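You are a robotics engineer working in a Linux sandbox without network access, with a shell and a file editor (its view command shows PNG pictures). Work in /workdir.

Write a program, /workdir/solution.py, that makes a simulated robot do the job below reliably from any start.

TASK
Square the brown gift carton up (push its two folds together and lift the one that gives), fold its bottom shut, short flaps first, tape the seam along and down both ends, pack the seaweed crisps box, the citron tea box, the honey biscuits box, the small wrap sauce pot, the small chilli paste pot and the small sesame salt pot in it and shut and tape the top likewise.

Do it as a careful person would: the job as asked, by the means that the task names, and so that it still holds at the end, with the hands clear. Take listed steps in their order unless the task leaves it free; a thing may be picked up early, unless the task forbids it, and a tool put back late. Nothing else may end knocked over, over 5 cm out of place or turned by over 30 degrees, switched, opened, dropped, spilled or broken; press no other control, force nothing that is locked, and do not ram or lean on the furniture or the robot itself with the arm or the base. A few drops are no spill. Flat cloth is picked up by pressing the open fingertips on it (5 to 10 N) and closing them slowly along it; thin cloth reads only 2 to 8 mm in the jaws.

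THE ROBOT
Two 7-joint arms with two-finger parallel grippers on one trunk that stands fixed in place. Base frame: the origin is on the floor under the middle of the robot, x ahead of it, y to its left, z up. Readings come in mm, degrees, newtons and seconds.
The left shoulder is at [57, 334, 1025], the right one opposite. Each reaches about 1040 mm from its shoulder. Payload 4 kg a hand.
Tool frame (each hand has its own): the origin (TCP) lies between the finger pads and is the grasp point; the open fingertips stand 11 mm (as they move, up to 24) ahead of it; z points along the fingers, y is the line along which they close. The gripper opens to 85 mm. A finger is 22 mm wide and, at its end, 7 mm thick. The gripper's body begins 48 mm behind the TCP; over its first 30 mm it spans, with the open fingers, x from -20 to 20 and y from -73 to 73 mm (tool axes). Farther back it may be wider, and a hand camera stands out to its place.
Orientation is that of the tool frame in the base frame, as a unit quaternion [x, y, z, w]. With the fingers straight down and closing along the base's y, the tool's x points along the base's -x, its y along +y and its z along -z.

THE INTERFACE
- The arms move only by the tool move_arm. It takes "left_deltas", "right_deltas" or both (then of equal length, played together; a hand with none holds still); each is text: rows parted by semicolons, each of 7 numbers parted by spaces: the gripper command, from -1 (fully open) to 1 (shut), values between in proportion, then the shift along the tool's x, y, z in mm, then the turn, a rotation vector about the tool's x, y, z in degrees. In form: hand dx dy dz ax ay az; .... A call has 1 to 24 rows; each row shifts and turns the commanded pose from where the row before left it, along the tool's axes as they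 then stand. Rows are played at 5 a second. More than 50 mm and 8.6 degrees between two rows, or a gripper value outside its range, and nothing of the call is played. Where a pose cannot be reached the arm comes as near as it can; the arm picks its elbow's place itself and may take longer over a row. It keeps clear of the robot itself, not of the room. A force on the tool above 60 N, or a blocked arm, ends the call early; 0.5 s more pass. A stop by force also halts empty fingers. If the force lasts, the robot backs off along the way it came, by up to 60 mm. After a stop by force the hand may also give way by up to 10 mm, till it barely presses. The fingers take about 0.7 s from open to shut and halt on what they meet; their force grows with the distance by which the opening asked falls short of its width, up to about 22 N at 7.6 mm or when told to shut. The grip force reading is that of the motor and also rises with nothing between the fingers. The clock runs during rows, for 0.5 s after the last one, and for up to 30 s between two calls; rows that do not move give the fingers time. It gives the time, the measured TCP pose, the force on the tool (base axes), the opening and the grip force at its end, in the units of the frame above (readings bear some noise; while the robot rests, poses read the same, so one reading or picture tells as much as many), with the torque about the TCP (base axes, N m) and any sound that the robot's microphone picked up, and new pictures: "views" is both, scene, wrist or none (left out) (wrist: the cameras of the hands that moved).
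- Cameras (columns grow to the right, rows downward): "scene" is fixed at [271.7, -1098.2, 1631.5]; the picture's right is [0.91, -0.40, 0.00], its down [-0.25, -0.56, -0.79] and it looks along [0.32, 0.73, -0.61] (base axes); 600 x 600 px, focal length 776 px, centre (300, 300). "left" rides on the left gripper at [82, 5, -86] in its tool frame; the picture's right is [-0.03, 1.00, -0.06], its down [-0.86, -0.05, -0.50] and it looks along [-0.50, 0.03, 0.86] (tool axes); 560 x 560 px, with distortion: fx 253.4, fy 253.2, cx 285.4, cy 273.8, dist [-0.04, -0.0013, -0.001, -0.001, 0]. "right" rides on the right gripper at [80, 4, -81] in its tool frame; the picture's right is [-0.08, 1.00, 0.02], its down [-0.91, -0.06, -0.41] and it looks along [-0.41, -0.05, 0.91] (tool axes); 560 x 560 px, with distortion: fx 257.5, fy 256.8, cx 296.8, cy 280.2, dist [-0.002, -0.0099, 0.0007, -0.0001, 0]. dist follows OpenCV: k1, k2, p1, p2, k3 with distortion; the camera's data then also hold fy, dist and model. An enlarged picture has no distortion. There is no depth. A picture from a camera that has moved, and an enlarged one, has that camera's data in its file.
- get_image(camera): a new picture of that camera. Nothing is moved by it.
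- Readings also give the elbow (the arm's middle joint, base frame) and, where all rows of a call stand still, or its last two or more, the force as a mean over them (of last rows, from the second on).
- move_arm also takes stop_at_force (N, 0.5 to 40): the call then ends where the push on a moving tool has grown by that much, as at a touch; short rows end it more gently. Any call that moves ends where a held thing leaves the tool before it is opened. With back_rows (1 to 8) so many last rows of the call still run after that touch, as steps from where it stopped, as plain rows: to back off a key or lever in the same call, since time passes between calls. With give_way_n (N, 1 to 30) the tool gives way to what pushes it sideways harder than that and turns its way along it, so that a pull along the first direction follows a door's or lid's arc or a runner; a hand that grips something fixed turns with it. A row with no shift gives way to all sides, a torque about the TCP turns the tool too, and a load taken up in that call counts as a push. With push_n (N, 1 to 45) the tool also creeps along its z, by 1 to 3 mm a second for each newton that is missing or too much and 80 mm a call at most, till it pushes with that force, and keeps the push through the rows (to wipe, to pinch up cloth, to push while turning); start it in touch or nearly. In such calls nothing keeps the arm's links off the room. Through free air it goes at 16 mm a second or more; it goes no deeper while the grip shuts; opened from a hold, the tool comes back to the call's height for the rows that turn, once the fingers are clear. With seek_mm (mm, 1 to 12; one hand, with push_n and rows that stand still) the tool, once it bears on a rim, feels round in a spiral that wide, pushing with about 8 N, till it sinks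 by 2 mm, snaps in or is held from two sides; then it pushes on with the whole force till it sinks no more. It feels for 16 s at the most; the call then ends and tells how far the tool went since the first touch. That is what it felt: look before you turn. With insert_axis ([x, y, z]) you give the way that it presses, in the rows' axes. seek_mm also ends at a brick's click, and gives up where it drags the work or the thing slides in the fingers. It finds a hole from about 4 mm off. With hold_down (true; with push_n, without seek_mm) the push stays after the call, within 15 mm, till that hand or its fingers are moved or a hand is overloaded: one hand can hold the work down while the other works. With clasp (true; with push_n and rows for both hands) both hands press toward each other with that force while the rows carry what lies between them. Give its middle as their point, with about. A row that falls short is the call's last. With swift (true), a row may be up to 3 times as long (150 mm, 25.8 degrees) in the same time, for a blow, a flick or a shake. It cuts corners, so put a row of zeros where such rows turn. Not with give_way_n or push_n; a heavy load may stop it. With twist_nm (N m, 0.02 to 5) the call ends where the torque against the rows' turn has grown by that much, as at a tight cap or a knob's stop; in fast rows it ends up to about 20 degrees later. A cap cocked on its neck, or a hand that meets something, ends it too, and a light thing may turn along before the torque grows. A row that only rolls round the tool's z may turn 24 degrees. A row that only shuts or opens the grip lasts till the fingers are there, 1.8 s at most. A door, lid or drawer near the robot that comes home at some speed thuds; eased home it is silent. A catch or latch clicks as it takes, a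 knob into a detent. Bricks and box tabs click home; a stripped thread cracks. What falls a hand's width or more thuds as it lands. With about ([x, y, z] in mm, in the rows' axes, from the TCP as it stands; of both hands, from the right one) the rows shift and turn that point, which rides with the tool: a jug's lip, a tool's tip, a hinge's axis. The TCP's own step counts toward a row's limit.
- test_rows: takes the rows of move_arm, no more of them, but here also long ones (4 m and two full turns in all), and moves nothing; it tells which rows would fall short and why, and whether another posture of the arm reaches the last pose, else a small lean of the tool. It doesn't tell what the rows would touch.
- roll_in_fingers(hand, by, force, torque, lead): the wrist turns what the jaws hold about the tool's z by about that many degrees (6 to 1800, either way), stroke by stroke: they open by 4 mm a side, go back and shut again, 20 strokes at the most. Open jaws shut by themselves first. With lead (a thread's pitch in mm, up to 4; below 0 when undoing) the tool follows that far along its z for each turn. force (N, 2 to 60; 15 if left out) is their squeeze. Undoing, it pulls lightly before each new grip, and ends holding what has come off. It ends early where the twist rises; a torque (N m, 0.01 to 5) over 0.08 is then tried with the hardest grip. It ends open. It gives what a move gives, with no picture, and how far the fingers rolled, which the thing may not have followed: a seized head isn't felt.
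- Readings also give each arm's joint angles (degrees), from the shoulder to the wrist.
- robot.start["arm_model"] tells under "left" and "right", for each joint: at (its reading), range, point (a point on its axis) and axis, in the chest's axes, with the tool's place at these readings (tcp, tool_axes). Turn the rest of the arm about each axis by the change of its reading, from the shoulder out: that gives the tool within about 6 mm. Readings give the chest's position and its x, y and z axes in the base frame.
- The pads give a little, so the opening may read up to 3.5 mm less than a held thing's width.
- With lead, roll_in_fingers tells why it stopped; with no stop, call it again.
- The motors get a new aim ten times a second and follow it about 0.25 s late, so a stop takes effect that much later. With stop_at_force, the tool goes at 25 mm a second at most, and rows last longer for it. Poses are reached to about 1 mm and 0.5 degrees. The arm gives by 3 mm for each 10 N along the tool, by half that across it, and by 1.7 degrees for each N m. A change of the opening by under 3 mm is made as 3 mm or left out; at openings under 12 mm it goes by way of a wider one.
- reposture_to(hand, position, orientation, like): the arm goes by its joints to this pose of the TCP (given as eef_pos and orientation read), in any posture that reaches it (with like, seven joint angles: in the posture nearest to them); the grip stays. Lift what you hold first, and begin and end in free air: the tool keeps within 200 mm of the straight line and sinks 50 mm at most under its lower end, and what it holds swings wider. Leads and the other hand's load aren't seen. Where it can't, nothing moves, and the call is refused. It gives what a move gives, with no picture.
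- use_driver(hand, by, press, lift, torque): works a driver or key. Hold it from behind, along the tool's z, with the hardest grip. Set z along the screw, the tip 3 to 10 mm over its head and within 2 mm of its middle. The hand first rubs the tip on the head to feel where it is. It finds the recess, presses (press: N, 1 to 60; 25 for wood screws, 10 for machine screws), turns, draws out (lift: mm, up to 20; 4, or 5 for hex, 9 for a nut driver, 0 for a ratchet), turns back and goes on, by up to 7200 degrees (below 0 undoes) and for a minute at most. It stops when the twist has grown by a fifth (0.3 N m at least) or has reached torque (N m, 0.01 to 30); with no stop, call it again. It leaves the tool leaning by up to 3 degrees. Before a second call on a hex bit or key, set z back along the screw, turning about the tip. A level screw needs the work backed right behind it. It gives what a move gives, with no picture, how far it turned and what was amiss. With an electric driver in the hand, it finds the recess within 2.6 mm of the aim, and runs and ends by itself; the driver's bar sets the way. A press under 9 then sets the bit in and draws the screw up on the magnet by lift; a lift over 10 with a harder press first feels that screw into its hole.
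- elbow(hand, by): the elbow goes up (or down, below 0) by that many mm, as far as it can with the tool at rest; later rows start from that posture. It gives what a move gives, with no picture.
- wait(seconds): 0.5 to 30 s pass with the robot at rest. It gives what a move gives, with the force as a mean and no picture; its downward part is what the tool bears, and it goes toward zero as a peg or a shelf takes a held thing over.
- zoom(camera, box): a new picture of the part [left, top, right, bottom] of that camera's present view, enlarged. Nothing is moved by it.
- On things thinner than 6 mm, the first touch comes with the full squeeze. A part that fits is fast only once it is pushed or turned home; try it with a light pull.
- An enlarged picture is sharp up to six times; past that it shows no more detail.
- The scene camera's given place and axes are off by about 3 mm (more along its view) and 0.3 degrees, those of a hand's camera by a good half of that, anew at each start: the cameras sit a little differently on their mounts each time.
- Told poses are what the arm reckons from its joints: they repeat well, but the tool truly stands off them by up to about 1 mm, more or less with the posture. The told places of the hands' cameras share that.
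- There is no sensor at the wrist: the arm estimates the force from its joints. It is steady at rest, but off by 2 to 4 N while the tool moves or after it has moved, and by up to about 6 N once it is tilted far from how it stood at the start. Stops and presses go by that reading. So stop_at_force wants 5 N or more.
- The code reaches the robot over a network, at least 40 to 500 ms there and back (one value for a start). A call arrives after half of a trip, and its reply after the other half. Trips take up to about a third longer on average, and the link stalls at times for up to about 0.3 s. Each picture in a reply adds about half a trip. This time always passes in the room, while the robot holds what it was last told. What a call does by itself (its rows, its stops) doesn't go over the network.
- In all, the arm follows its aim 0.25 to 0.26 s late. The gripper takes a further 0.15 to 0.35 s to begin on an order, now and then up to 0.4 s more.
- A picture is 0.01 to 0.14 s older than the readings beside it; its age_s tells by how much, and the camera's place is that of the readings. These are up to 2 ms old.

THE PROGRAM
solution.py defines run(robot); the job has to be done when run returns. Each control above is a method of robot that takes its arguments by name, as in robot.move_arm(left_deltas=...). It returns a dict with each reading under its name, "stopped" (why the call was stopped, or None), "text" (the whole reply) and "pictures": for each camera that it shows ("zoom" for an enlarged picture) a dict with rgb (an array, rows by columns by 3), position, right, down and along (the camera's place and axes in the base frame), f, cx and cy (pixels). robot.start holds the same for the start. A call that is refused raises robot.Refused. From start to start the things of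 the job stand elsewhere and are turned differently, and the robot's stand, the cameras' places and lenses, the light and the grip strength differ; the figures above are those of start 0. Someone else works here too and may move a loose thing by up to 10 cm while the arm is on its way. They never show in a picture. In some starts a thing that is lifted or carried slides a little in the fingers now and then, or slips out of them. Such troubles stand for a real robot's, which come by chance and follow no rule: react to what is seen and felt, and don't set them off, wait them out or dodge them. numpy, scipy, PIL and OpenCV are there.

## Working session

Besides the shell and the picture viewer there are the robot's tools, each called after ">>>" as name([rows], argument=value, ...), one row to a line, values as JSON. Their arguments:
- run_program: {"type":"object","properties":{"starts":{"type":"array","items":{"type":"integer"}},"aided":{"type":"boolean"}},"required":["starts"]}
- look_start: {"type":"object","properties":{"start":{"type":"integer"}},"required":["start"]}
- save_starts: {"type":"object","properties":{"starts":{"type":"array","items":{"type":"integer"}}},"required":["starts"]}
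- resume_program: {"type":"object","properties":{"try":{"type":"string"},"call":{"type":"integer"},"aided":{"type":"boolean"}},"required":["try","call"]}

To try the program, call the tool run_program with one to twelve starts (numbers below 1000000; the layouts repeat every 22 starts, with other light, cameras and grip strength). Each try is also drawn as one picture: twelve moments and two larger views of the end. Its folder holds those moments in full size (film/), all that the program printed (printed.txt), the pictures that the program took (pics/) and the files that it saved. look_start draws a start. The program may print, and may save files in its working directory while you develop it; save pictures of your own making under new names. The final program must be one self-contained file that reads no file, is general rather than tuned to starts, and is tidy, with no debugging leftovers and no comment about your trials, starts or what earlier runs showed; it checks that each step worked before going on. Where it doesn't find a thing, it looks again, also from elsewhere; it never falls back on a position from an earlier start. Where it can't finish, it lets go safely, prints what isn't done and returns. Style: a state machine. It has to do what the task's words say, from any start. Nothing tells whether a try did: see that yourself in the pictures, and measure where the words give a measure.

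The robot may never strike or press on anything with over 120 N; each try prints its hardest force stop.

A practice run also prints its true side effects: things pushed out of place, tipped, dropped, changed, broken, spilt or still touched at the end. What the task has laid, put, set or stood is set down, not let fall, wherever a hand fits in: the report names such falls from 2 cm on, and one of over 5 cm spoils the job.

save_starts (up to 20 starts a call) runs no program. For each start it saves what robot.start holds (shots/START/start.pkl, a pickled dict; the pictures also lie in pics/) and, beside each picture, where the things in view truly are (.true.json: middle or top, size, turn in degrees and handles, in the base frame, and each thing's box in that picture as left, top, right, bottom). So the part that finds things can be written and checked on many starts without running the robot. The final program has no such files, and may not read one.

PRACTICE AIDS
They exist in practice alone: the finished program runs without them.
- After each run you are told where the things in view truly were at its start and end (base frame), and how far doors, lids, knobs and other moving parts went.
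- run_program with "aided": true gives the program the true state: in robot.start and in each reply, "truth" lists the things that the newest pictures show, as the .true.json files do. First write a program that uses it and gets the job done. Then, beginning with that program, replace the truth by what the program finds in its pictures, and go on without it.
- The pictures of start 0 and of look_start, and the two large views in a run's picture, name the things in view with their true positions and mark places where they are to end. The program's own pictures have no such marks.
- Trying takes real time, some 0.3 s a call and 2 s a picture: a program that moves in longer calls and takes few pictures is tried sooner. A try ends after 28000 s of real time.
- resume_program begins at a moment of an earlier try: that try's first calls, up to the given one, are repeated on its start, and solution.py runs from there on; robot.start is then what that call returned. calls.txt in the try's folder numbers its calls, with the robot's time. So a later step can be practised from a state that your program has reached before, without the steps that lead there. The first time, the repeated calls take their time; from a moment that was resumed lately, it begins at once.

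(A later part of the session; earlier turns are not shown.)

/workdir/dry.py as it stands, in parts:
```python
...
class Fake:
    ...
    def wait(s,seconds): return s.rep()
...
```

```bash
cd /workdir && sed -n '/^class Rig/,$p' src/b_robot.py; cat harness.py
```

```text
class Rig:
    """The two arms: what they were told, what they read, and how they get about."""

    def __init__(self, robot):
        self.robot, self.start, self.reading = robot, robot.start, dict(robot.start)
        chest = np.array(robot.start['chest position'])
        self.arm = {h: Arm(robot.start['arm_model'][h], chest) for h in HANDS}
        self.trunk = block(chest - 500 * UP, (300, 900, 960))
        self.aim = {h: self.pose(h) for h in HANDS}
        self.opening = {h: self.width(h) for h in HANDS}
        self.load = dict.fromkeys(HANDS, NO_BALLS)
        self.random = np.random.default_rng(0)

    def call(self, name, **arguments):
        reply = getattr(self.robot, name)(**arguments)
        self.reading.update(reply)
        return reply

    def pose(self, hand):
        rotation = Rotation.from_quat(self.reading[hand + '_orientation']).as_matrix()
        return np.array(self.reading[hand + '_eef_pos'], float), rotation

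    def posture(self, hand):
        return np.radians(self.reading[hand + '_joint angles'])

    def width(self, hand):
        return float(np.clip(self.reading[hand + '_width'], 0, 85))

    def force(self, hand):
        return np.array(self.reading[hand + '_wrist_force'], float)

    def lag(self, hand, point=np.zeros(3)):
        """How far a point of the tool is held back from its aim: a fine measure of contact."""
        (position, axes), (aim, aim_axes) = self.pose(hand), self.aim[hand]
        return position + axes @ point - aim - aim_axes @ point

    def hand(self, hand):
        return np.vstack([hand_balls(self.width(hand)), self.load[hand]])

    def balls(self, hand):
        return self.arm[hand].balls(self.posture(hand), self.hand(hand))[0]

    def swept(self, hand, poses, seeds=None):
        """Balls that fill the arm all along the poses."""
        way = self.arm[hand].follow(poses, seeds)[0][0]
        picks = np.unique(np.linspace(0, len(way) - 1, 6).astype(int))
        return self.arm[hand].balls(way[picks], self.hand(hand)).reshape(-1, 4)

    def move(self, paths, step=25, twist=7, rest=0, stop_at_force=None):
        """Lead the hands through their lists of poses, by at most step and twist a row.

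        With stop_at_force it tells whether the move ended at a touch; any other early end is a Trouble.
        """
        filled = fill_in([[self.aim[h]] + list(path) for h, path in paths.items()], step, twist)
        paths = {hand: path + path[-1:] * rest for hand, path in zip(paths, filled)}
        while any(paths.values()):
            arguments = {hand + '_deltas': self.rows(hand, path[:24]) for hand, path in paths.items()}
            reply = self.call('move_arm', **arguments, **({'stop_at_force': stop_at_force} if stop_at_force else {}))
            why, played = reply['stopped'] or ('out of reach' in reply['text'] and 'a pose was out of reach'), 24
            if why:
                touched, aims = 'as was asked' in why, dict(self.aim)
                self.aim.update({h: self.pose(h) for h in (paths if touched else HANDS)})
                if touched:
                    return True
                self.heed(why, [h for h in HANDS if h + ' hand' in why])
                played, count = int(re.search(r'\d+|$', why).group() or 24), max(map(len, paths.values()))
                paths = {hand: paths.get(hand, [aims[hand]] * count) for hand in HANDS}
                played = min(played, count - 1)
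            paths = {hand: path[played:] for hand, path in paths.items()}
        return False

    def heed(self, why, hands):
        """Raise a stop as a Trouble, unless fingers that only rested on something have lost touch with it."""
        if 'held thing' not in why:
            raise Trouble(why)
        for hand in hands:
            if len(self.load[hand]):
                self.load[hand] = NO_BALLS
                raise Trouble('the %s hand has lost what it held' % hand)

    def rows(self, hand, poses):
        """The text that leads the hand's aim through the poses."""
        changes = map(pose_change, [self.aim[hand]] + poses, poses)
        self.aim[hand] = poses[-1]
        return ';'.join(' '.join('%.4f' % value for value in (1 - self.opening[hand] / 42.5, *shift, *spin)) for shift, spin in changes)

    def go(self, hand, *poses, **options):
        return self.move({hand: poses}, **options)

    def shift(self, hand, offset, **options):
        return self.go(hand, shifted(self.aim[hand], offset), **options)

    def touch(self, hand, offset, force=7):
        """Feel along the offset; gives the pose at the touch."""
        if not self.shift(hand, offset, step=2.5, stop_at_force=force):
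            raise Trouble('the %s hand felt nothing where it should have' % hand)
        return self.pose(hand)

    def creep(self, hand, pose):
        """Go to the pose, but stop short at anything that is in the way."""
        if self.go(hand, pose, step=5, stop_at_force=9):
            raise Trouble('the %s hand met something on its way' % hand)

    def bear(self, hand, push, depth, point=np.zeros(3), loose=False):
        """Push on till the tool is held back by that depth, at about a newton a millimetre, or a loose thing slides."""
        held = -np.inf
        for _ in range(7):
            before, held = held, -self.lag(hand, point) @ push
            if abs(depth - held) < 1 or loose and 0.6 * depth < held < before + 0.2 < depth:
                return
            self.shift(hand, (depth - held) * push, step=3)
        if held < 0.6 * depth:
            raise Trouble('the %s hand finds nothing to press on' % hand)

    def jaws(self, **widths):
        widths = {h: width for h, width in widths.items() if abs(width - self.opening[h]) > 0.5}
        if widths:
            self.opening.update(widths)
            self.move({h: [self.aim[h]] for h in widths})

    def nip(self, hand, width):
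        """Close lightly on something frail: much more than a millimetre under its width the jaws would crush it."""
        for squeeze in (0.7, 0.8, 0.9, 1, 1, 1.1):
            self.jaws(**{hand: width + 4})
            self.jaws(**{hand: width - squeeze})
            if self.grip_force(hand) > 0.65:
                return True
        return False

    def grip_force(self, hand):
        """The mean of a few readings; a single one is too noisy for a light grip."""
        return np.mean([self.call('wait', seconds=0.5)[hand + '_gripper_force'] for _ in range(3)])

    def squeeze(self, hand, width, by):
        """Ask for less than the width; tells whether the fingers were halted near it."""
        self.jaws(**{hand: width - by})
        return abs(self.width(hand) - width) < max(5.5, by - 15)

    def room(self, hand, postures, solids):
        """The arm's distances from each solid, the trunk and the other arm: a column for each posture."""
        balls = self.arm[hand].balls(postures, self.hand(hand))
        trunk = gap_to_solids(balls[:, 5:], [self.trunk]) + 20
        return np.vstack([gaps_to_solids(balls, solids), trunk, gap_to_balls(balls, self.balls(OTHER[hand])) - 10])

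    def best(self, hand, way, ranges, solids, width=0, wanted=12, others=None, fussy=2):
        """The arguments for way() that give the clearest and easiest poses, and their merit (0 at best).

        Each range lists the values of one argument, the preferred ones first.
        """
        arm, rated = self.arm[hand], []
        balls = np.vstack([hand_balls(width), self.load[hand]])
        for ranked in product(*map(enumerate, ranges)):
            ranks, choice = zip(*ranked)
            poses = way(*choice)
            if max(map(arm.stretch, poses)) < 0:
                swept = carried(balls, *map(np.array, zip(*poses[:1] + fill_in([poses], 15, 10)[0])))
                gap = gap_to_solids(swept, solids).min()
                gap = gap if others is None else min(gap, gap_to_balls(swept, others).min() - 10)
                rated.append((2 * min(gap - wanted, 0) + 8 * min(gap, 0) - fussy * sum(ranks), choice, poses))
        winner = None, -np.inf
        for merit, choice, poses in sorted(rated, key=lambda entry: -entry[0])[:25]:
            if merit > max(winner[1] + 1, -90):
                ways, ease = arm.follow(poses)
                if others is not None and ease[0] > 0:
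                    ease = [min(e, gap_to_balls(arm.balls(w[::2], NO_BALLS), others).min() - 15) for w, e in zip(ways, ease)]
                merit += min(max(ease) - 18, 0)
                if max(ease) > 1 and merit > winner[1]:
                    winner = choice, merit
        return winner

    def approach(self, hand, poses, solids, others=None, then=None):
        """Bring the hand to the first pose; where the robot picks another posture than asked, the way is planned anew."""
        for _ in range(4):
            if self.travel(hand, self.way_to(hand, poses, solids, others, then), poses[0]):
                return
        if norm(self.aim[hand][0] - poses[0][0]) > 1:
            raise Trouble('the %s arm does not keep to its way' % hand)

    def way_to(self, hand, poses, solids, others, then):
        """A way to the first pose, in a posture from which the arm can go through the others, and then on to more."""
        arm, now, plans = self.arm[hand], self.posture(hand), []
        ways, ease = arm.follow(poses)
        ways, ease = ways[ease > 0], ease[ease > 0]
        others = self.balls(OTHER[hand]) if others is None else others
        if len(ways):
            room = np.array([gap_to_balls(arm.balls(way[::2], NO_BALLS), others).min() for way in ways])
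            elbow = np.array([arm.forward(way)[2][:, 3, 2].min() for way in ways])
            merit = np.minimum(ease, 22) + np.minimum(room, 70) / 2 + elbow / 40
            merit -= (8 if len(self.load[hand]) else 2.5) * np.abs(ways[:, 0] - now).max(1) + np.abs(ways[:, 0, 4])
            if then:
                later, ease = arm.follow(then)
                merit += (np.minimum(ease, 22) - 12 * np.abs(ways[:, :1] - later[:, 0]).max(2)).max(1)
            for margin, i in product((30, 12), np.argsort(-merit)[:9:3]):
                way = self.free_way(hand, now, ways[i, 0], solids, margin)
                if way is not None:
                    detour = arm.detours(way) / (20 if len(self.load[hand]) else 60)
                    plans.append((merit[i] + margin / 3 - detour, way))
                    if detour < 16:
                        break
        if not plans:
            raise Trouble('the %s hand finds no free way to its work' % hand)
        return max(plans, key=lambda plan: plan[0])[1]

    def free_way(self, hand, start, goal, solids, margin):
        """Postures that lead from start to goal and keep the margin, except close to either end."""
        arm, ends = self.arm[hand], np.array([start, goal])
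        room_at_ends = self.room(hand, ends, solids)

        def leg(a, b):
            return np.linspace(a, b, 3 + int(np.abs(a - b).max() / 0.06))

        def clear(postures):
            needed = (room_at_ends[:, None] - 3 + 2 * margin * np.abs(postures[:, None] - ends).max(2)).min(2)
            return (self.room(hand, postures, solids) >= np.minimum(needed, margin)).all(0)

        shares, spread = np.resize((0.5, 0.5, 0.1, 0.9), 120)[:, None], np.linspace(0, 1, 120)[:, None]
        vias = start + shares * (goal - start) + 0.7 * spread * self.random.normal(size=(120, 7))
        over_the_line = np.hstack([1 - shares, shares]) @ arm.forward(ends)[0] + self.random.uniform(0, 200, (120, 1)) * UP
        vias = np.vstack([vias, arm.solve(vias, (over_the_line, arm.forward(vias)[1]), 4)[0]])
        vias = np.clip(vias, arm.low + 0.1, arm.high - 0.1)
        ways = np.hstack([np.linspace(start, vias, 6, axis=1), np.linspace(vias, goal, 6, axis=1)])
        vias = vias[np.argsort(arm.detours(ways) + 100 * norm(np.diff(ways, axis=1)).sum(1) + 150 * (np.arange(240) > 0))]
        firsts, lasts = [], []
        for via in vias[clear(vias)][:120]:
            first, last = clear(leg(start, via)).all(), clear(leg(via, goal)).all()
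            if first and last:
                return np.vstack([leg(start, via)[:-1], leg(via, goal)])
            firsts, lasts = firsts + [via] * int(first), lasts + [via] * int(last)
        for a, b in product(firsts[:6], lasts[:6]):
            if clear(leg(a, b)).all():
                return np.vstack([leg(start, a)[:-1], leg(a, b)[:-1], leg(b, goal)])
        return None

    def travel(self, hand, way, pose):
        """Go along a way of the joints to the pose, and tell whether the arm kept to it; a refused piece is halved."""
        tool, rotation = self.arm[hand].forward(way)[:2]
        tool[-1], rotation[-1] = pose
        here, stops = 0, list(self.waypoints(way, tool))
        while stops:
            i = stops[0]
            try:
                reply = self.call('reposture_to', hand=hand, position=tool[i].tolist(), like=np.degrees(way[i]).tolist(),
                                  orientation=Rotation.from_matrix(rotation[i]).as_quat().tolist())
                self.aim[hand] = self.pose(hand) if reply['stopped'] else (tool[i], rotation[i])
                if reply['stopped']:
                    self.heed(reply['stopped'], [hand])
                    continue
            except self.robot.Refused:
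                if i - here > 3:
                    stops.insert(0, (here + i) // 2)
                    continue
                self.go(hand, *zip(tool[here + 1:i + 1], rotation[here + 1:i + 1]))
            here = stops.pop(0)
            if np.abs(self.posture(hand) - way[here]).max() > 0.2:
                return False
        return True

    def swivel(self, hand):
        """Swing the elbow a little to the left; the tool stays where it is."""
        now = self.posture(hand)
        swung = self.arm[hand].solve(now + 0.5 * np.eye(7)[2:3], self.aim[hand], 10)[0]
        self.travel(hand, np.vstack([now, swung]), self.aim[hand])

    @staticmethod
    def waypoints(way, tool):
        """Cut a way into pieces that are straight for the joints and nearly so for the tool."""
        first = 0
        for i in range(2, len(way)):
            bend = np.abs(np.linspace(way[first], way[i], i + 1 - first) - way[first:i + 1]).max()
            stray = norm(np.linspace(tool[first], tool[i], i + 1 - first) - tool[first:i + 1]).max()
            sag = min(tool[first, 2], tool[i, 2]) - tool[first:i + 1, 2].min()
            if bend > 0.01 or stray > 140 or sag > 30:
                first = i - 1
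                yield first
        yield len(way) - 1

    def view(self, hand, centre=None, radius=0, masked=True):
        """A picture from the hand's camera, enlarged to what lies within the radius of the centre."""
        lens = self.start['pictures'][hand]
        box = [0, 0, *lens['rgb'].shape[1::-1]]
        if centre is not None:
            position, axes = self.pose(hand)
            start = Rotation.from_quat(self.start[hand + '_orientation']).as_matrix()
            ray = start @ axes.T @ (centre - position) + self.start[hand + '_eef_pos'] - lens['position']
            depth = max(ray @ lens['along'], 1)
            half = int(np.clip(lens['f'] * radius * norm(ray) / depth ** 2, 50, box[2] / 2))
            spot = lens['f'] * np.array([ray @ lens['right'], ray @ lens['down']]) / depth + (lens['cx'], lens['cy'])
            column, row = np.clip(spot, half, box[2] - half).astype(int).tolist()
            box = [column - half, row - half, column + half, row + half]
        picture = self.call('zoom', camera=hand, box=box)['pictures']['zoom']
        return View(picture, np.vstack([self.balls(h) for h in HANDS]) if masked else NO_BALLS)


# dev harness: logging, overlays, checkpoints
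from dev import *
import dev,traceback
T0=time.time(); N=[0]; TRUTH={}; FRESH=[]; SPENT=Counter()
def log(*a): print(re.sub(r'(?<=\[) +| +(?=\])|(?<=\S ) +','',' '.join(map(str,a))),file=open('log.txt','a'))
_call=Rig.call
def call(s,name,**k):
    t=time.time()
    try: r=_call(s,name,**k)
    except s.robot.Refused as e: log('   REFUSED',name,k.get('hand'),*([np.degrees(s.posture(k['hand'])).round(),np.round(k['like'])] if 'no way' in str(e) else [str(e)[:200]])); N[0]-=1; raise
    finally: N[0]+=1; SPENT[name]+=time.time()-t
    line=[f'{x.name}:{x.lineno}' for x in traceback.extract_stack() if 'f_job' in x.filename or 'solution' in x.filename][-1:]
    heard=[l for l in r['text'].split('\n') if l.startswith('heard')]
    hs=[h for h in HANDS if h+'_deltas' in k or k.get('hand')==h]
    print(N[0],name[:4],*line,*[f"{h[0]} p{s.pose(h)[0]} lag{s.lag(h) if name=='move_arm' else ''} F{s.force(h)} w{s.width(h):.1f}/{s.reading[h+'_gripper_force']} q{np.degrees(s.posture(h)).round().astype(int)}" for h in hs],*heard,r.get('stopped') or '',file=open('moves.txt','a'))
    if name=='reposture_to' and not r['stopped']:
        d=np.abs(np.degrees(s.posture(k['hand']))-k['like']).max()
        if d>5: log('  ',N[0],'STRAY %.0f'%d,k['hand'],*line,np.round(k['like']),np.degrees(s.posture(k['hand'])).round())
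    if heard: log('  ',N[0],*line,*heard)
    if r.get('truth') and name=='zoom':
        FRESH[:]=[t['name'].replace('brown gift ','') for t in r['truth']]; TRUTH.update(zip(FRESH,r['truth']))
    return r
Rig.call=call
_vi=View.__init__
def vi(s,p,b): _vi(s,p,b); s.raw=(p,b); s.n=N[0]
View.__init__=vi
def angles(): return ' '.join(''.join(w[0] for w in k.split()[1:3])+'=%g'%TRUTH[k]['now'] for k in sorted(FRESH,key=lambda k:k.split()[:0:-1]) if abs(TRUTH[k].get('now',0))>1.5 and 'back wall' not in k)
def error(t):
    if not FRESH: return ''
    if isinstance(t,Carton):
        for a,b in(('carton left wall','carton right wall'),('carton','carton back wall')):
            if a in FRESH and b in FRESH: return 'err %s '%(t.middle()-(np.array(TRUTH[a]['centre'])+TRUTH[b]['centre'])/2)+angles()
        return angles()
    if isinstance(t,FlatCarton) and 'carton' in FRESH: C=TRUTH['carton']; return 'err %s'%(t.foot-C['centre']-80*heading(C['yaw'])+2*UP)
    C=[TRUTH[k] for k in FRESH if k.endswith(t.NAME) and 'goal' not in k]
    if C: C=min(C,key=lambda c:norm(t.foot-c['centre'])); return 'err %s %.0f'%(t.foot-[*C['centre'][:2],C['foot_top_z'][0]],(t.yaw-C['yaw']+90)%180-90)
    return ''
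VIEWS=[]; _view=Rig.view
def view(s,*a,**k): VIEWS.append(_view(s,*a,**k)); return VIEWS[-1]
Rig.view=view
def keep(tag,things,before=None):
    if VIEWS:
        sheet([draw(v,things) for v in VIEWS],len(VIEWS),'o_%03d_%s.jpg'%(N[0],tag))
        pickle.dump(([v.raw for v in VIEWS],things,before,{k:TRUTH[k] for k in FRESH}),open('v_%03d_%s.pkl'%(N[0],tag),'wb'))
    VIEWS.clear()
def say(tag,t): log('  ',N[0],tag,t.NAME,t.foot,'%.1f'%t.yaw,'s=%.2f'%t.score,*['%s=%.0f'%(k[0],v) for k,v in t.angle.items() if abs(v)>1.5],error(t))
LAST=[None]; _seek=Thing.seek
def seek(s,*a,**k): LAST[0]=s; return _seek(s,*a,**k)
Thing.seek=seek
def wrap(name):
    f=getattr(Bench,name)
    def g(s,t,*a,**k):
        VIEWS.clear(); before=deepcopy(t); r=None
        try: r=f(s,t,*a,**k); return r
        finally: o=r if isinstance(r,Thing) else LAST[0]; say(name,o); keep(name,[o],before)
    setattr(Bench,name,g)
wrap('locate'); wrap('confirm')
_se=FallenGun.search
def se(s,views,*a):
    before=deepcopy(s); r=_se(s,views,*a); T=TRUTH.get('red tape gun') if 'red tape gun' in FRESH else None
    log('  ',N[0],'search %.2f'%s.score,s.at(-94,-16.5,29),Rotation.from_matrix(s.axes).as_euler('ZYX',degrees=True),T and (T['handles'],T['yaw'],T.get('tilt')))
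    VIEWS[:]=views; keep('search',[s],(before,a[:2])); return r
FallenGun.search=se
_ip=Job.is_packed
def ip(s,v):
    r=_ip(s,v); say('packed %s'%r,LAST[0]); VIEWS[:]=[v]; keep('packed',[LAST[0]]); return r
Job.is_packed=ip
_plan=Bench.plan
def plan(s,hand,way,*a,**k):
    c=_plan(s,hand,way,*a,**k)
    if '_gun' in way.__qualname__: log('   plan',c)
    return c
Bench.plan=plan
def restore(robot,folder,n):
    job,state=pickle.load(open(f'/workdir/runs/{folder}/ck_{n:03d}.pkl','rb')); job.rig.robot=robot; N[0]=n; return job,state
def checkpoint(job,state):
    robot,job.rig.robot=job.rig.robot,None; pickle.dump((job,state),open('ck_%03d.pkl'%N[0],'wb')); job.rig.robot=robot
    log(N[0],state.upper(),'t=%.0f real=%.0f'%(job.rig.reading['time'],time.time()-T0))
def steps_of(robot,resume=None,count=99,state=None,fix=None,troubles=3,until=None):
    job,st=restore(robot,*resume) if resume else (Job(robot),'survey'); state=state or st
    if fix: fix(job)
    failed=state.startswith('!'); state=state.strip('!'); visits=Counter()
    while state and count and state!=until:
        checkpoint(job,'!'*failed+state); count-=1; was=state; visits[state,job.taped,job.packed]+=1
        if visits[state,job.taped,job.packed]>(20 if state=='inspect' else 10): break
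        try: state,failed=job.recover(state) if failed else getattr(job,state)(),False
        except Exception as e:
            log('FAILED',N[0],repr(e)[:150],*[f'{x.name}:{x.lineno}' for x in traceback.extract_tb(e.__traceback__)][1:]); failed=True; troubles-=1
            if not troubles or 'gun is not to be' in str(e) or not isinstance(e,(Trouble,robot.Refused)): break
        finally:
            if was=='survey':
                log('  survey',*['%s %.2f'%(t.NAME[-3:],t.score)+(' '+error(t) if error(t) and max(map(abs,map(float,re.findall(r'-?[\d.]+',error(t))[:3])))>3 else '') for t in job.things()])
            keep(was,job.things())
    checkpoint(job,'!'*failed+(state or 'end'))
    return job
def probe(job,tag='',cams=('scene',),save=False):
    rig=job.rig; seen={}
    for c in cams:
        r=rig.call('get_image',camera=c); seen.update({t['name'].replace('brown gift ',''):t for t in r['truth']})
        if save: Image.fromarray(r['pictures'][c]['rgb']).save('p_%03d_%s.jpg'%(N[0],c))
    FRESH[:]=list(seen); TRUTH.update(seen); C=job.carton; A=C.axes
    at=''
    for k in('carton','carton back wall'):
        if k in seen: at+=' %s'%((np.array(seen[k]['centre'])-C.foot)@A)+(' y%.0f'%(seen[k]['yaw']-C.yaw) if k=='carton' else '')
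    log('  P',N[0],tag,angles(),at,*[f"{h[0]} lag{rig.lag(h)@A} F{rig.force(h)@A}" for h in HANDS])
def stepwise(job,cams=('scene',),every=3):
    """every listed pose becomes a call of its own, followed by a probe"""
    mv=Rig.move
    def move(s,paths,**k):
        n=len(list(paths.values())[0])
        for i in range(0,n,every):
            r=mv(s,{h:list(p)[i:i+every] for h,p in paths.items()},**k)
            if max(norm(s.lag(h)) for h in HANDS)>1.6: probe(job,[x.lineno for x in traceback.extract_stack() if 'f_job' in x.filename][-1],cams)
        return r
    Rig.move=move
def gunshot(job,tag=''):
    rig=job.rig; v=rig.view('right'); VIEWS.pop(); p,A=rig.pose('right'); g,G=job.grip; R=A@G.T; o=p-R@g; t=TRUTH.get('red tape gun')
    c,h=[(np.array(x)-o)@R for x in (t['centre'],t['handles'][0])]
    pickle.dump((v.raw,(p,A),job.grip,c,h),open('g_%03d.pkl'%N[0],'wb'))
    log('  G',N[0],tag,c,h,'th%.1f'%np.degrees(np.arctan2(h[2]-c[2],c[0]-h[0])),rig.reading['right_gripper_force'])
_sg=Gun.seen_grip
def sg(v,pose,grip):
    try: return _sg(v,pose,grip)
    finally:
        t=TRUTH.get('red tape gun'); th=''; c=h=None
        if t: R=pose[1]@grip[1].T; c,h=[(np.array(x)-pose[0])@R+grip[0] for x in (t['centre'],t['handles'][0])]; th='true %s %.1f'%(c,np.degrees(np.arctan2(h[2]-c[2],c[0]-h[0])))
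        pickle.dump((v.raw,pose,grip,c,h),open('g_%03d.pkl'%N[0],'wb')); log('  ',N[0],'grip',Gun.note[0],'s=%.2f'%Gun.note[1],th)
Gun.seen_grip=staticmethod(sg)

def dropping(robot,plan):
    """dev only: let go of the gun part way through the given carries; plan maps (state,taped) to a count"""
    rnd=np.random.default_rng(int(abs(robot.start['right_eef_pos'][0])*10)); tr=Rig.travel; plan=Counter(plan)
    def travel(s,hand,way,pose):
        fr=sys._getframe(3); key=fr.f_code.co_name,getattr(fr.f_locals.get('self'),'taped',0)
        if hand=='right' and len(s.load[hand]) and plan[key]>0:
            plan[key]-=1; way=way[:max(2,int(len(way)*rnd.uniform(.1,.95)))]; p,R=s.arm[hand].forward(way[-1])[:2]
            tr(s,hand,way,(p[0],R[0])); s.load[hand]=NO_BALLS; s.jaws(right=60); s.call('wait',seconds=1.5); log('DROPPED',N[0],p[0])
            raise Trouble('dropped')
        return tr(s,hand,way,pose)
    Rig.travel=travel
```

```bash
cd /workdir && grep -H "FAILED" runs/0[4-8]*/log.txt | grep " pack:" | sed 's/runs\///; s/log.txt:FAILED//; s/Trouble//' | cut -c1-130 | head -50; cat ed.py; cat dev.py | head -40
```

```text
049_start32/ 347 ('the right hand met something on its way') pack:538 transfer:552 set_down:561 creep:207
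049_start32/ 381 ('the right hand met something on its way') pack:538 transfer:552 set_down:561 creep:207
049_start32/ 411 ('the right hand met something on its way') pack:538 transfer:552 set_down:561 creep:207
049_start32/ 441 ('the right hand met something on its way') pack:538 transfer:552 set_down:561 creep:207
049_start35/ 276 ('the pot is not where it was') pack:538 transfer:547 g:51 confirm:118
049_start35/ 311 ('the pot is not properly between the fingers') pack:538 transfer:549 take:165
049_start35/ 341 ('the pot is not properly between the fingers') pack:538 transfer:549 take:165
049_start35/ 358 ('the pot is not properly between the fingers') pack:538 transfer:549 take:165
049_start35/ 373 ('the pot is not properly between the fingers') pack:538 transfer:549 take:165
052_start29/ 326 ('the right hand has lost what it held') pack:552 set_down:575 go:193 move:170 heed:184
052_start29/ 350 ('the right hand has lost what it held') pack:547 pick_up:568 go:193 move:170 heed:184
052_start29/ 374 ('the right hand has lost what it held') pack:547 pick_up:568 go:193 move:170 heed:184
052_start29/ 472 ('the right hand met something on its way') pack:547 pick_up:565 creep:207
052_start35/ 268 ('the left hand has lost what it held') pack:547 pick_up:568 go:193 move:170 heed:184
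052_start35/ 308 ('the right hand has lost what it held') pack:547 pick_up:568 go:193 move:170 heed:184
054_start37/ 289 ('the right hand met something on its way') pack:552 pick_up:570 creep:207
056_start33/ 317 ('the right hand met something on its way') pack:574 pick_up:592 creep:207
056_start33/ 405 ('the box is not to be seen in the carton') pack:586
056_start43/ 358 ('the box is not where it was') pack:574 pick_up:591 g:51 confirm:123
056_start43/ 395 ('the box is not where it was') pack:574 pick_up:591 g:51 confirm:123
056_start60/ 301 ('the right hand met something on its way') pack:574 pick_up:592 creep:207
056_start60/ 382 ('the carton is not where it was') pack:577 g:51 confirm:123
065_start47/ 376 ('the box is not properly between the fingers') pack:625 pick_up:644 take:173
065_start51/ 357 ('the right hand met something on its way') pack:625 pick_up:643 creep:213
065_start59/ 253 ('the right hand met something on its way') pack:625 pick_up:643 creep:213
065_start65/ 281 ('the pot is not properly between the fingers') pack:625 pick_up:644 take:173
069_start66/ 286 ('the pot is not where it was') pack:636 pick_up:653 g:51 confirm:130
069_start76/ 330 ('the box is not where it was') pack:636 pick_up:653 g:51 confirm:130
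069_start77/ 918 ('the box is not where it was') pack:636 pick_up:653 g:51 confirm:130
069_start77/ 970 ('the carton is not where it was') pack:639 g:51 confirm:130
069_start77/ 1004 ('the carton is not where it was') pack:639 g:51 confirm:130
073_start86/ 272 ('the pot is not where it was') pack:649 pick_up:666 g:51 confirm:130
073_start87/ 337 ('the right hand met something on its way') pack:649 pick_up:667 creep:213
073_start89/ 393 ('the box is not properly between the fingers') pack:649 pick_up:668 take:191
073_start91/ 525 ('the box is not properly between the fingers') pack:649 pick_up:668 take:191
075_start84/ 254 ('the left hand met something on its way') pack:651 pick_up:669 creep:213
075_start90/ 280 ('the pot is not where it was') pack:651 pick_up:668 g:51 confirm:130
084_start122/ 285 ('the pot is not where it was') pack:651 pick_up:668 g:54 confirm:130
084_start130/ 259 ('the left hand has lost what it held') pack:651 pick_up:672 go:199 move:176 heed:190
def sub(p,a,b,n=1):
    p='/workdir/'+({'a':'src/a_base.py','b':'src/b_robot.py','c':'src/c_sight.py','d':'src/d_things.py','e':'src/e_bench.py','f':'src/f_job.py'}.get(p,p)); s=open(p).read()
    assert s.count(a)==n,(s.count(a),a); open(p,'w').write(s.replace(a,b))
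def cut(p,a,z,b):
    """replace from a up to (not including) z"""
    p='/workdir/'+({'a':'src/a_base.py','b':'src/b_robot.py','c':'src/c_sight.py','d':'src/d_things.py','e':'src/e_bench.py','f':'src/f_job.py'}.get(p,p)); s=open(p).read()
    assert s.count(a)==1,(s.count(a),a); i=s.index(a); j=s.index(z,i+1) if z else len(s); open(p,'w').write(s[:i]+b+s[j:])
def sol(body):
    open('/workdir/solution.py','w').write("import sys; sys.path.insert(0,'/workdir')\nfrom harness import *\ndef run(robot):\n"+''.join('    '+l+'\n' for l in body.strip().split('\n')))
import os
os.environ['OMP_NUM_THREADS']=os.environ['OPENBLAS_NUM_THREADS']='1'
import glob,pickle,time,sys,json
for _f in sorted(glob.glob('/workdir/src/*.py')): exec(compile(open(_f).read(),_f,'exec'))
np.set_printoptions(precision=1,suppress=True,linewidth=200)
from PIL import Image
def draw(view,things,screens=()):
    im=view.rgb*(.6+.4*view.free[...,None]); im=np.ascontiguousarray(im).astype(np.uint8)
    for t in things:
        e=t.edges(); P=t.foot+e[:,:3]@t.axes.T; P=P[view.unhidden(P,t.screens()+list(screens))]
        for x,y in np.clip(view.pixel(P),-99,999): cv2.circle(im,(int(x*8),int(y*8)),8,(0,255,255),-1,cv2.LINE_AA,3)
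    return im
def sheet(ims,cols=3,f='/workdir/v/a.png',size=None):
    if size: ims=[cv2.resize(i,(size,size),interpolation=cv2.INTER_AREA) for i in ims]
    ims=list(ims)+[ims[0]*0]*(-len(ims)%cols)
    Image.fromarray(np.vstack([np.hstack(ims[i:i+cols]) for i in range(0,len(ims),cols)])).save(f)
```

```bash
cd /workdir && cat > solution.py <<'E'
def run(robot):
    s=robot.start
    print(s['left_eef_pos'],s['left_width'],s['left_gripper_force'],s['right_eef_pos'],s['right_width'],s['right_gripper_force'],s['right_joint angles'],s.get('stopped'))
    print([l for l in s.get('text','').split('\n') if 'heard' in l])
    print([robot.wait(seconds=0.5)['right_gripper_force'] for _ in range(8)])
    print([(t['name'],t['centre']) for t in robot.get_image(camera='scene')['truth'] if 'citron' in t['name']])
E
```

```text
(no output)
```

>>> resume_program(try="085_start132", call=332, aided=true)

```text
start 132: the program ran to its end; ended at 778 s after 9 calls; force stops 0; side effects: gift citron is still touched; picture: runs/086_start132/film.png
truly, at the start (base frame, mm): seaweed crisps box middle [714.0, 94.0, 758.0], turned -153.0 degrees; brown gift carton inside top [667.0, -229.0, 820.0], turned -92.0 degrees; citron tea box middle [692.0, 20.0, 758.0], turned 162.0 degrees; honey biscuits box middle [742.0, 186.0, 758.0], turned 159.0 degrees; small wrap sauce pot middle [634.0, 134.0, 758.0], turned 110.0 degrees; small chilli paste pot middle [665.0, 199.0, 758.0], turned 37.0 degrees; small sesame salt pot middle [613.0, 52.0, 758.0], turned 158.0 degrees; brown gift carton left bottom flap middle [625.0, -202.0, 745.0], turned to 0.0 degrees (shut 90.0, open 0.0); brown gift carton front bottom flap middle [620.0, -227.0, 738.0],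 turned to 0.0 degrees (shut 90.0, open 0.0); brown gift carton left wall middle [707.0, -205.0, 745.0], turned to 2.0 degrees (shut 90.0, open 0.0); brown gift carton back bottom flap middle [614.0, -387.0, 748.0], turned to 0.0 degrees (shut 90.0, open 0.0); brown gift carton right bottom flap middle [617.0, -412.0, 741.0], turned to -0.0 degrees (shut 90.0, open 0.0); brown gift carton back wall middle [701.0, -390.0, 748.0], turned to 178.0 degrees (shut 90.0, open 0.0); brown gift carton left top flap middle [789.0, -208.0, 745.0], turned to 0.0 degrees (shut 90.0, open 0.0); brown gift carton right wall middle [700.0, -415.0, 741.0], turned to 2.0 degrees (shut 90.0, open 0.0); brown gift carton front top flap middle [792.0, -233.0, 738.0], turned to 0.0 degrees (shut 90.0, open 0.0)
truly, at the end (base frame, mm): brown gift carton middle [741.0, -233.0, 784.0], turned -91.0 degrees; seaweed crisps box middle [714.0, 94.0, 758.0], turned -153.0 degrees; brown gift carton inside top [659.0, -232.0, 744.0], turned -91.0 degrees; citron tea box middle [690.0, 22.0, 769.0], turned 163.0 degrees; honey biscuits box middle [742.0, 186.0, 758.0], turned 159.0 degrees; small wrap sauce pot middle [660.0, -171.0, 762.0], turned -176.0 degrees; small chilli paste pot middle [658.0, -299.0, 762.0], turned -83.0 degrees; small sesame salt pot middle [661.0, -232.0, 760.0], turned 69.0 degrees; goods tray middle [682.0, 112.0, 742.0], turned 169.0 degrees; brown gift carton left wall middle [661.0, -128.0, 784.0], turned to 87.6 degrees (shut 90.0, open 0.0); brown gift carton left top flap middle [661.0, -128.0, 866.0], turned to -0.0 degrees (shut 90.0, open 0.0); brown gift carton left bottom flap middle [662.0, -169.0, 742.0], turned to 89.9 degrees (shut 90.0, open 0.0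); brown gift carton front bottom flap middle [700.0, -232.0, 738.0], turned to 90.2 degrees (shut 90.0, open 0.0); brown gift carton back bottom flap middle [618.0, -237.0, 738.0], turned to 90.2 degrees (shut 90.0, open 0.0); brown gift carton front top flap middle [741.0, -233.0, 870.0], turned to 0.1 degrees (shut 90.0, open 0.0); brown gift carton back wall middle [577.0, -236.0, 784.0], turned to 92.4 degrees (shut 90.0, open 0.0)
truly, parts that move: brown gift carton left bottom flap turns from 90 (shut) to 0 (open) degrees: 0 at the start, 0 to 92.9 on the way, 89.9 at the end; brown gift carton front bottom flap turns from 90 (shut) to 0 (open) degrees: 0 at the start, -0.5 to 90.3 on the way, 90.2 at the end; brown gift carton left wall turns from 90 (shut) to 0 (open) degrees: 2 at the start, 2 to 135 on the way, 87.6 at the end; brown gift carton back bottom flap turns from 90 (shut) to 0 (open) degrees: 0 at the start, 0 to 90.3 on the way, 90.2 at the end; brown gift carton right bottom flap turns from 90 (shut) to 0 (open) degrees: -0 at the start, -0 to 91.6 on the way, 89.9 at the end; brown gift carton back wall turns from 90 (shut) to 0 (open) degrees: 178 at the start, 45 to 178 on the way, 92.4 at the end; brown gift carton left top flap turns from 90 (shut) to 0 (open) degrees: 0 at the start, 0 to 0 on the way, -0 at the end; brown gift carton right wall turns from 90 (shut) to 0 (open) degrees: 2 at the start, 2 to 135 on the way, 87.6 at the end
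[440.3, 525.4, 1084.9] 84.8 0.0 [690.0, 21.5, 780.8] 72.4 2.1 [15.5, 71.8, -38.5, 40.7, -148.5, -67.6, -144.0] None
[]
[1.4, 1.9, 1.9, 2.0, 2.3, 2.1, 2.2, 1.8]
[('citron tea box', [690.0, 22.0, 769.0])]
```

>>> resume_program(try="085_start132", call=333, aided=true)

```text
start 132: the program ran to its end; ended at 784 s after 9 calls; force stops 0; side effects: gift citron is still touched; picture: runs/087_start132/film.png
truly, at the start (base frame, mm): seaweed crisps box middle [714.0, 94.0, 758.0], turned -153.0 degrees; brown gift carton inside top [667.0, -229.0, 820.0], turned -92.0 degrees; citron tea box middle [692.0, 20.0, 758.0], turned 162.0 degrees; honey biscuits box middle [742.0, 186.0, 758.0], turned 159.0 degrees; small wrap sauce pot middle [634.0, 134.0, 758.0], turned 110.0 degrees; small chilli paste pot middle [665.0, 199.0, 758.0], turned 37.0 degrees; small sesame salt pot middle [613.0, 52.0, 758.0], turned 158.0 degrees; brown gift carton left bottom flap middle [625.0, -202.0, 745.0], turned to 0.0 degrees (shut 90.0, open 0.0); brown gift carton front bottom flap middle [620.0, -227.0, 738.0], turned to 0.0 degrees (shut 90.0, open 0.0); brown gift carton left wall middle [707.0, -205.0, 745.0], turned to 2.0 degrees (shut 90.0, open 0.0); brown gift carton back bottom flap middle [614.0, -387.0, 748.0], turned to 0.0 degrees (shut 90.0, open 0.0); brown gift carton right bottom flap middle [617.0, -412.0, 741.0], turned to -0.0 degrees (shut 90.0, open 0.0); brown gift carton back wall middle [701.0, -390.0, 748.0], turned to 178.0 degrees (shut 90.0, open 0.0); brown gift carton left top flap middle [789.0, -208.0, 745.0], turned to 0.0 degrees (shut 90.0, open 0.0); brown gift carton right wall middle [700.0, -415.0, 741.0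], turned to 2.0 degrees (shut 90.0, open 0.0); brown gift carton front top flap middle [792.0, -233.0, 738.0], turned to 0.0 degrees (shut 90.0, open 0.0)
truly, at the end (base frame, mm): brown gift carton middle [741.0, -233.0, 784.0], turned -91.0 degrees; seaweed crisps box middle [714.0, 94.0, 758.0], turned -153.0 degrees; brown gift carton inside top [659.0, -232.0, 744.0], turned -91.0 degrees; citron tea box middle [871.0, -73.0, 1111.0], turned -66.0 degrees; honey biscuits box middle [742.0, 186.0, 758.0], turned 159.0 degrees; small wrap sauce pot middle [660.0, -171.0, 762.0], turned -176.0 degrees; small sesame salt pot middle [661.0, -232.0, 760.0], turned 69.0 degrees; brown gift carton front top flap middle [741.0, -233.0, 870.0], turned to 0.1 degrees (shut 90.0, open 0.0); brown gift carton left top flap middle [661.0, -128.0, 866.0], turned to -0.0 degrees (shut 90.0, open 0.0); brown gift carton left wall middle [661.0, -128.0, 784.0], turned to 87.6 degrees (shut 90.0, open 0.0); brown gift carton back top flap middle [578.0, -236.0, 870.0], turned to 1.2 degrees (shut 90.0, open 0.0); carton leaflet middle [1030.0, -304.0, 869.0], turned -92.0 degrees; brown gift carton right top flap middle [657.0, -342.0, 866.0], turned to 0.0 degrees (shut 90.0, open 0.0); brown gift carton left bottom flap middle [662.0, -169.0, 742.0], turned to 89.9 degrees (shut 90.0, open 0.0); brown gift carton front bottom flap middle [700.0, -232.0, 738.0], turned to 90.2 degrees (shut 90.0, open 0.0)
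truly, parts that move: brown gift carton left bottom flap turns from 90 (shut) to 0 (open) degrees: 0 at the start, 0 to 89.9 on the way, 89.9 at the end; brown gift carton front bottom flap turns from 90 (shut) to 0 (open) degrees: 0 at the start, 0 to 90.2 on the way, 90.2 at the end; brown gift carton left wall turns from 90 (shut) to 0 (open) degrees: 2 at the start, 2 to 87.6 on the way, 87.6 at the end; brown gift carton back bottom flap turns from 90 (shut) to 0 (open) degrees: 0 at the start, 0 to 90.2 on the way, 90.2 at the end; brown gift carton right bottom flap turns from 90 (shut) to 0 (open) degrees: -0 at the start, -0 to -0 on the way, -0 at the end; brown gift carton back wall turns from 90 (shut) to 0 (open) degrees: 178 at the start, 92.4 to 178 on the way, 92.4 at the end; brown gift carton left top flap turns from 90 (shut) to 0 (open) degrees: 0 at the start, 0 to 0 on the way, -0 at the end; brown gift carton right wall turns from 90 (shut) to 0 (open) degrees: 2 at the start, 2 to 2 on the way, 2 at the end
[440.2, 525.4, 1084.9] 84.8 0.2 [860.0, -77.4, 1113.7] 72.4 2.1 [9.6, 39.5, -10.9, 73.6, -69.2, 0.3, -95.4] None
[]
[1.4, 1.9, 1.9, 2.0, 2.3, 2.1, 2.2, 1.8]
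[('citron tea box', [871.0, -73.0, 1111.0])]
```

>>> resume_program(try="085_start132", call=335, aided=true)

```text
start 132: the program ran to its end; ended at 790 s after 9 calls; force stops 0; side effects: gift citron is still touched; picture: runs/088_start132/film.png
truly, at the start (base frame, mm): seaweed crisps box middle [714.0, 94.0, 758.0], turned -153.0 degrees; brown gift carton inside top [667.0, -229.0, 820.0], turned -92.0 degrees; citron tea box middle [692.0, 20.0, 758.0], turned 162.0 degrees; honey biscuits box middle [742.0, 186.0, 758.0], turned 159.0 degrees; small wrap sauce pot middle [634.0, 134.0, 758.0], turned 110.0 degrees; small chilli paste pot middle [665.0, 199.0, 758.0], turned 37.0 degrees; small sesame salt pot middle [613.0, 52.0, 758.0], turned 158.0 degrees; brown gift carton left bottom flap middle [625.0, -202.0, 745.0], turned to 0.0 degrees (shut 90.0, open 0.0); brown gift carton front bottom flap middle [620.0, -227.0, 738.0], turned to 0.0 degrees (shut 90.0, open 0.0); brown gift carton left wall middle [707.0, -205.0, 745.0], turned to 2.0 degrees (shut 90.0, open 0.0); brown gift carton back bottom flap middle [614.0, -387.0, 748.0], turned to 0.0 degrees (shut 90.0, open 0.0); brown gift carton right bottom flap middle [617.0, -412.0, 741.0], turned to -0.0 degrees (shut 90.0, open 0.0); brown gift carton back wall middle [701.0, -390.0, 748.0], turned to 178.0 degrees (shut 90.0, open 0.0); brown gift carton left top flap middle [789.0, -208.0, 745.0], turned to 0.0 degrees (shut 90.0, open 0.0); brown gift carton right wall middle [700.0, -415.0, 741.0], turned to 2.0 degrees (shut 90.0, open 0.0); brown gift carton front top flap middle [792.0, -233.0, 738.0], turned to 0.0 degrees (shut 90.0, open 0.0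)
truly, at the end (base frame, mm): brown gift carton middle [741.0, -233.0, 784.0], turned -91.0 degrees; seaweed crisps box middle [714.0, 94.0, 758.0], turned -153.0 degrees; brown gift carton inside top [659.0, -232.0, 744.0], turned -91.0 degrees; citron tea box middle [659.0, -238.0, 950.0], turned -2.0 degrees; honey biscuits box middle [742.0, 186.0, 758.0], turned 159.0 degrees; small wrap sauce pot middle [660.0, -171.0, 762.0], turned -176.0 degrees; small chilli paste pot middle [658.0, -299.0, 762.0], turned -83.0 degrees; small sesame salt pot middle [661.0, -232.0, 760.0], turned 69.0 degrees; brown gift carton back top flap middle [578.0, -236.0, 870.0], turned to 1.2 degrees (shut 90.0, open 0.0); brown gift carton front top flap middle [741.0, -233.0, 870.0], turned to 0.1 degrees (shut 90.0, open 0.0); brown gift carton right top flap middle [657.0, -342.0, 866.0], turned to 0.0 degrees (shut 90.0, open 0.0); brown gift carton left top flap middle [661.0, -128.0, 866.0], turned to -0.0 degrees (shut 90.0, open 0.0); brown gift carton back wall middle [577.0, -236.0, 784.0], turned to 92.4 degrees (shut 90.0, open 0.0); brown gift carton right wall middle [657.0, -342.0, 784.0], turned to 87.6 degrees (shut 90.0, open 0.0); brown gift carton left wall middle [661.0, -128.0, 784.0], turned to 87.6 degrees (shut 90.0, open 0.0); brown gift carton back bottom flap middle [618.0, -237.0, 738.0], turned to 90.2 degrees (shut 90.0, open 0.0)
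truly, parts that move: brown gift carton left bottom flap turns from 90 (shut) to 0 (open) degrees: 0 at the start, 0 to 89.9 on the way, 89.9 at the end; brown gift carton front bottom flap turns from 90 (shut) to 0 (open) degrees: 0 at the start, 0 to 90.2 on the way, 90.2 at the end; brown gift carton left wall turns from 90 (shut) to 0 (open) degrees: 2 at the start, 2 to 87.6 on the way, 87.6 at the end; brown gift carton back bottom flap turns from 90 (shut) to 0 (open) degrees: 0 at the start, 0 to 90.2 on the way, 90.2 at the end; brown gift carton right bottom flap turns from 90 (shut) to 0 (open) degrees: -0 at the start, -0 to -0 on the way, -0 at the end; brown gift carton back wall turns from 90 (shut) to 0 (open) degrees: 178 at the start, 92.4 to 178 on the way, 92.4 at the end; brown gift carton left top flap turns from 90 (shut) to 0 (open) degrees: 0 at the start, 0 to 0 on the way, -0 at the end; brown gift carton right wall turns from 90 (shut) to 0 (open) degrees: 2 at the start, 2 to 87.6 on the way, 87.6 at the end
[440.2, 525.5, 1084.9] 84.8 0.2 [658.7, -238.4, 962.2] 72.4 2.1 [23.4, 47.2, 24.7, 53.1, -8.1, 83.4, -95.6] None
[]
[2.1, 2.3, 1.9, 2.0, 2.2, 2.0, 2.1, 1.7]
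[('citron tea box', [659.0, -238.0, 950.0])]
```

```bash
cd /workdir; sed -n 1,/^class\ Rig/p src/b_robot.py
```

```text
# ---------------------------------------------------------------- the robot

EYE = np.array([81, 4, -83])
NO_BALLS = np.empty((0, 4))
WORST_MERIT = -70


def fingertip(width):
    """How far the fingertips stand ahead of the TCP at this opening."""
    return np.sqrt(57.15 ** 2 - (width / 2 - 5) ** 2) - 32.6


def touching(point, axes, push, width=0):
    """The pose in which the fingertips, centred on the point, reach just as far as it along the push."""
    lead = 11 * abs(axes[:, 0] @ push) + (width / 2 + 7) * abs(axes[:, 1] @ push)
    return point - lead * push - fingertip(width) * axes[:, 2], axes


def hand_balls(width):
    """Balls that fill the gripper, its camera and the wrist, in the tool frame."""
    pad, tip = width / 2, fingertip(width)
    knuckle, joint = np.array([pad + 25, tip - 50]), np.array([55 + pad / 6, -63 - 0.565 * pad])
    half = [(x, pad + 3.5, tip - 3.5, 3.5) for x in (-7.5, 7.5)]
    half += [(x, pad + 6.5, tip - back, 6.5) for x in (-4.5, 4.5) for back in (12, 22, 32)]
    half += [(x, *place, 8) for x in (-7, 7) for place in np.linspace(knuckle, joint, 4)]
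    half += [(0, pad + 14, tip - 44, 11), (0, 18, -68, 20), (0, 35, -85, 20), (45, 20, -156, 28)]
    half += [(-41, 8, -94, 13), (-41, 8, -112, 13)]
    middle = [(0, 0, -108, 38), (85, 0, -101, 22), (62, 0, -132, 18), (58, 0, -156, 24)]
    middle += [(0, 0, -back, 47) for back in (150, 190, 230, 270)]
    return np.array(half + [(x, -y, z, r) for x, y, z, r in half] + middle, float)


class Arm:
    """Kinematics of one arm; postures are rows of joint angles in radians."""

    def __init__(self, model, chest):
        self.rest = np.radians(model['at'])
        self.low, self.high = np.radians(model['range']).T
        self.low[:3], self.high[[0, 2]] = np.radians([-130, -30, -140]), np.radians([130, 140])
        self.points, self.tcp = np.array(model['point']) + chest, np.array(model['tcp']) + chest
        self.axes, self.shoulder = unit(model['axis']), self.points[1]
        self.tool = Rotation.from_matrix(np.array(model['tool_axes']).T).as_matrix()
        self.cross = np.array([np.cross(np.eye(3), axis) for axis in self.axes])

    def stretch(self, pose):
        """By how much the wrist would lie beyond the arm's reach."""
        return norm(pose[0] - 310 * pose[1][..., 2] - self.shoulder) - 728

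    def forward(self, postures):
        """Tool positions, tool rotations, joint places and joint axes."""
        change = (np.atleast_2d(postures) - self.rest)[..., None, None]
        spins = np.eye(3) + np.sin(change) * self.cross + (1 - np.cos(change)) * (self.cross @ self.cross)
        rotation, offset = np.tile(np.eye(3), (len(change), 1, 1)), 0.0
        places, axes = np.empty((2, len(change), 7, 3))
        for i in range(7):
            places[:, i], axes[:, i] = rotation @ self.points[i] + offset, rotation @ self.axes[i]
            rotation = rotation @ spins[:, i]
            offset = places[:, i] - rotation @ self.points[i]
        return rotation @ self.tcp + offset, rotation @ self.tool, places, axes

    def solve(self, postures, pose, rounds):
        """Draw the postures to the pose; gives them and how far each falls short."""
        for left in range(rounds, -1, -1):
            tool, rotation, places, axes = self.forward(postures)
            spin = Rotation.from_matrix(pose[1] @ rotation.transpose(0, 2, 1)).as_rotvec()
            error = np.hstack([(pose[0] - tool) / 300, spin])
            if not left or norm(error).max() < 1e-3:
                return postures, 300 * norm(error)
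            jacobian = np.concatenate([np.cross(axes, tool[:, None] - places) / 300, axes], 2)
            damped = jacobian.transpose(0, 2, 1) @ jacobian + 2e-3 * np.eye(6)
            move = (jacobian @ np.linalg.solve(damped, error[..., None]))[..., 0]
            postures = postures + move * np.minimum(1, 0.5 / (np.abs(move).max(1, keepdims=True) + 1e-9))

    def ease(self, postures, short, flipped=False):
        """Degrees to spare before a joint's end, a stretched elbow, a locked wrist or a low elbow."""
        spare = np.degrees(np.minimum(postures - self.low, self.high - postures)).min(1)
        elbow_height = self.forward(postures)[2][:, 3, 2] - self.shoulder[2]
        bends = np.degrees(np.abs(postures))
        wrist = np.hypot(np.where(flipped, 0, bends[:, 5]), 0.25 * (bends[:, 4] - 90))
        spare = np.min([spare, bends[:, 3] - 15, wrist + 3, (elbow_height + 40) / 6], 0)
        return np.where(short < 3, np.minimum(spare, 30), -50 - short)

    def follow(self, poses, seeds=None):
        """Ways of the joints through the poses, and the ease of each, the easiest first."""
        if seeds is None:
            seeds = np.random.default_rng(0).uniform([-1.5, .2, -1.5, .5, -3, -2, -3], [1.5, 1.4, 1.5, 2.2, 3, 2, 3], (90, 7))
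        postures, short = self.solve(np.atleast_2d(seeds), poses[0], 35)
        postures = (postures + np.pi) % (2 * np.pi) - np.pi
        ease = self.ease(postures, short)
        keep = np.argsort(-ease)[:max(1, (ease > 0).sum())]
        ways, ease = [postures[keep]], ease[keep]
        for pose in fill_in([poses], 50, 14)[0]:
            postures, short = self.solve(ways[-1], pose, 5)
            ways.append(postures)
            ease = np.minimum(ease, self.ease(postures, short, postures[:, 5] * ways[-2][:, 5] < 0))
        order = np.argsort(-ease)
        return np.stack(ways, 1)[order], ease[order]

    def detours(self, ways):
        """By how much the tool's path along each way is longer than the straight line."""
        tool = self.forward(ways.reshape(-1, 7))[0].reshape(*ways.shape[:-1], 3)
        return norm(np.diff(tool, axis=-2)).sum(-1) - norm(tool[..., -1, :] - tool[..., 0, :])

    def balls(self, postures, hand):
        """Balls that fill the arm and the hand at each posture."""
        tool, rotation, places, _ = self.forward(postures)
        links = np.concatenate([np.linspace(places[:, a], places[:, b], 7, axis=1) for a, b in ((1, 3), (3, 5))], 1)
        links = np.concatenate([links, np.full(links.shape[:2] + (1,), 56.0)], 2)
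        return np.concatenate([links, carried(hand, tool, rotation)], 1)


class Rig:
```

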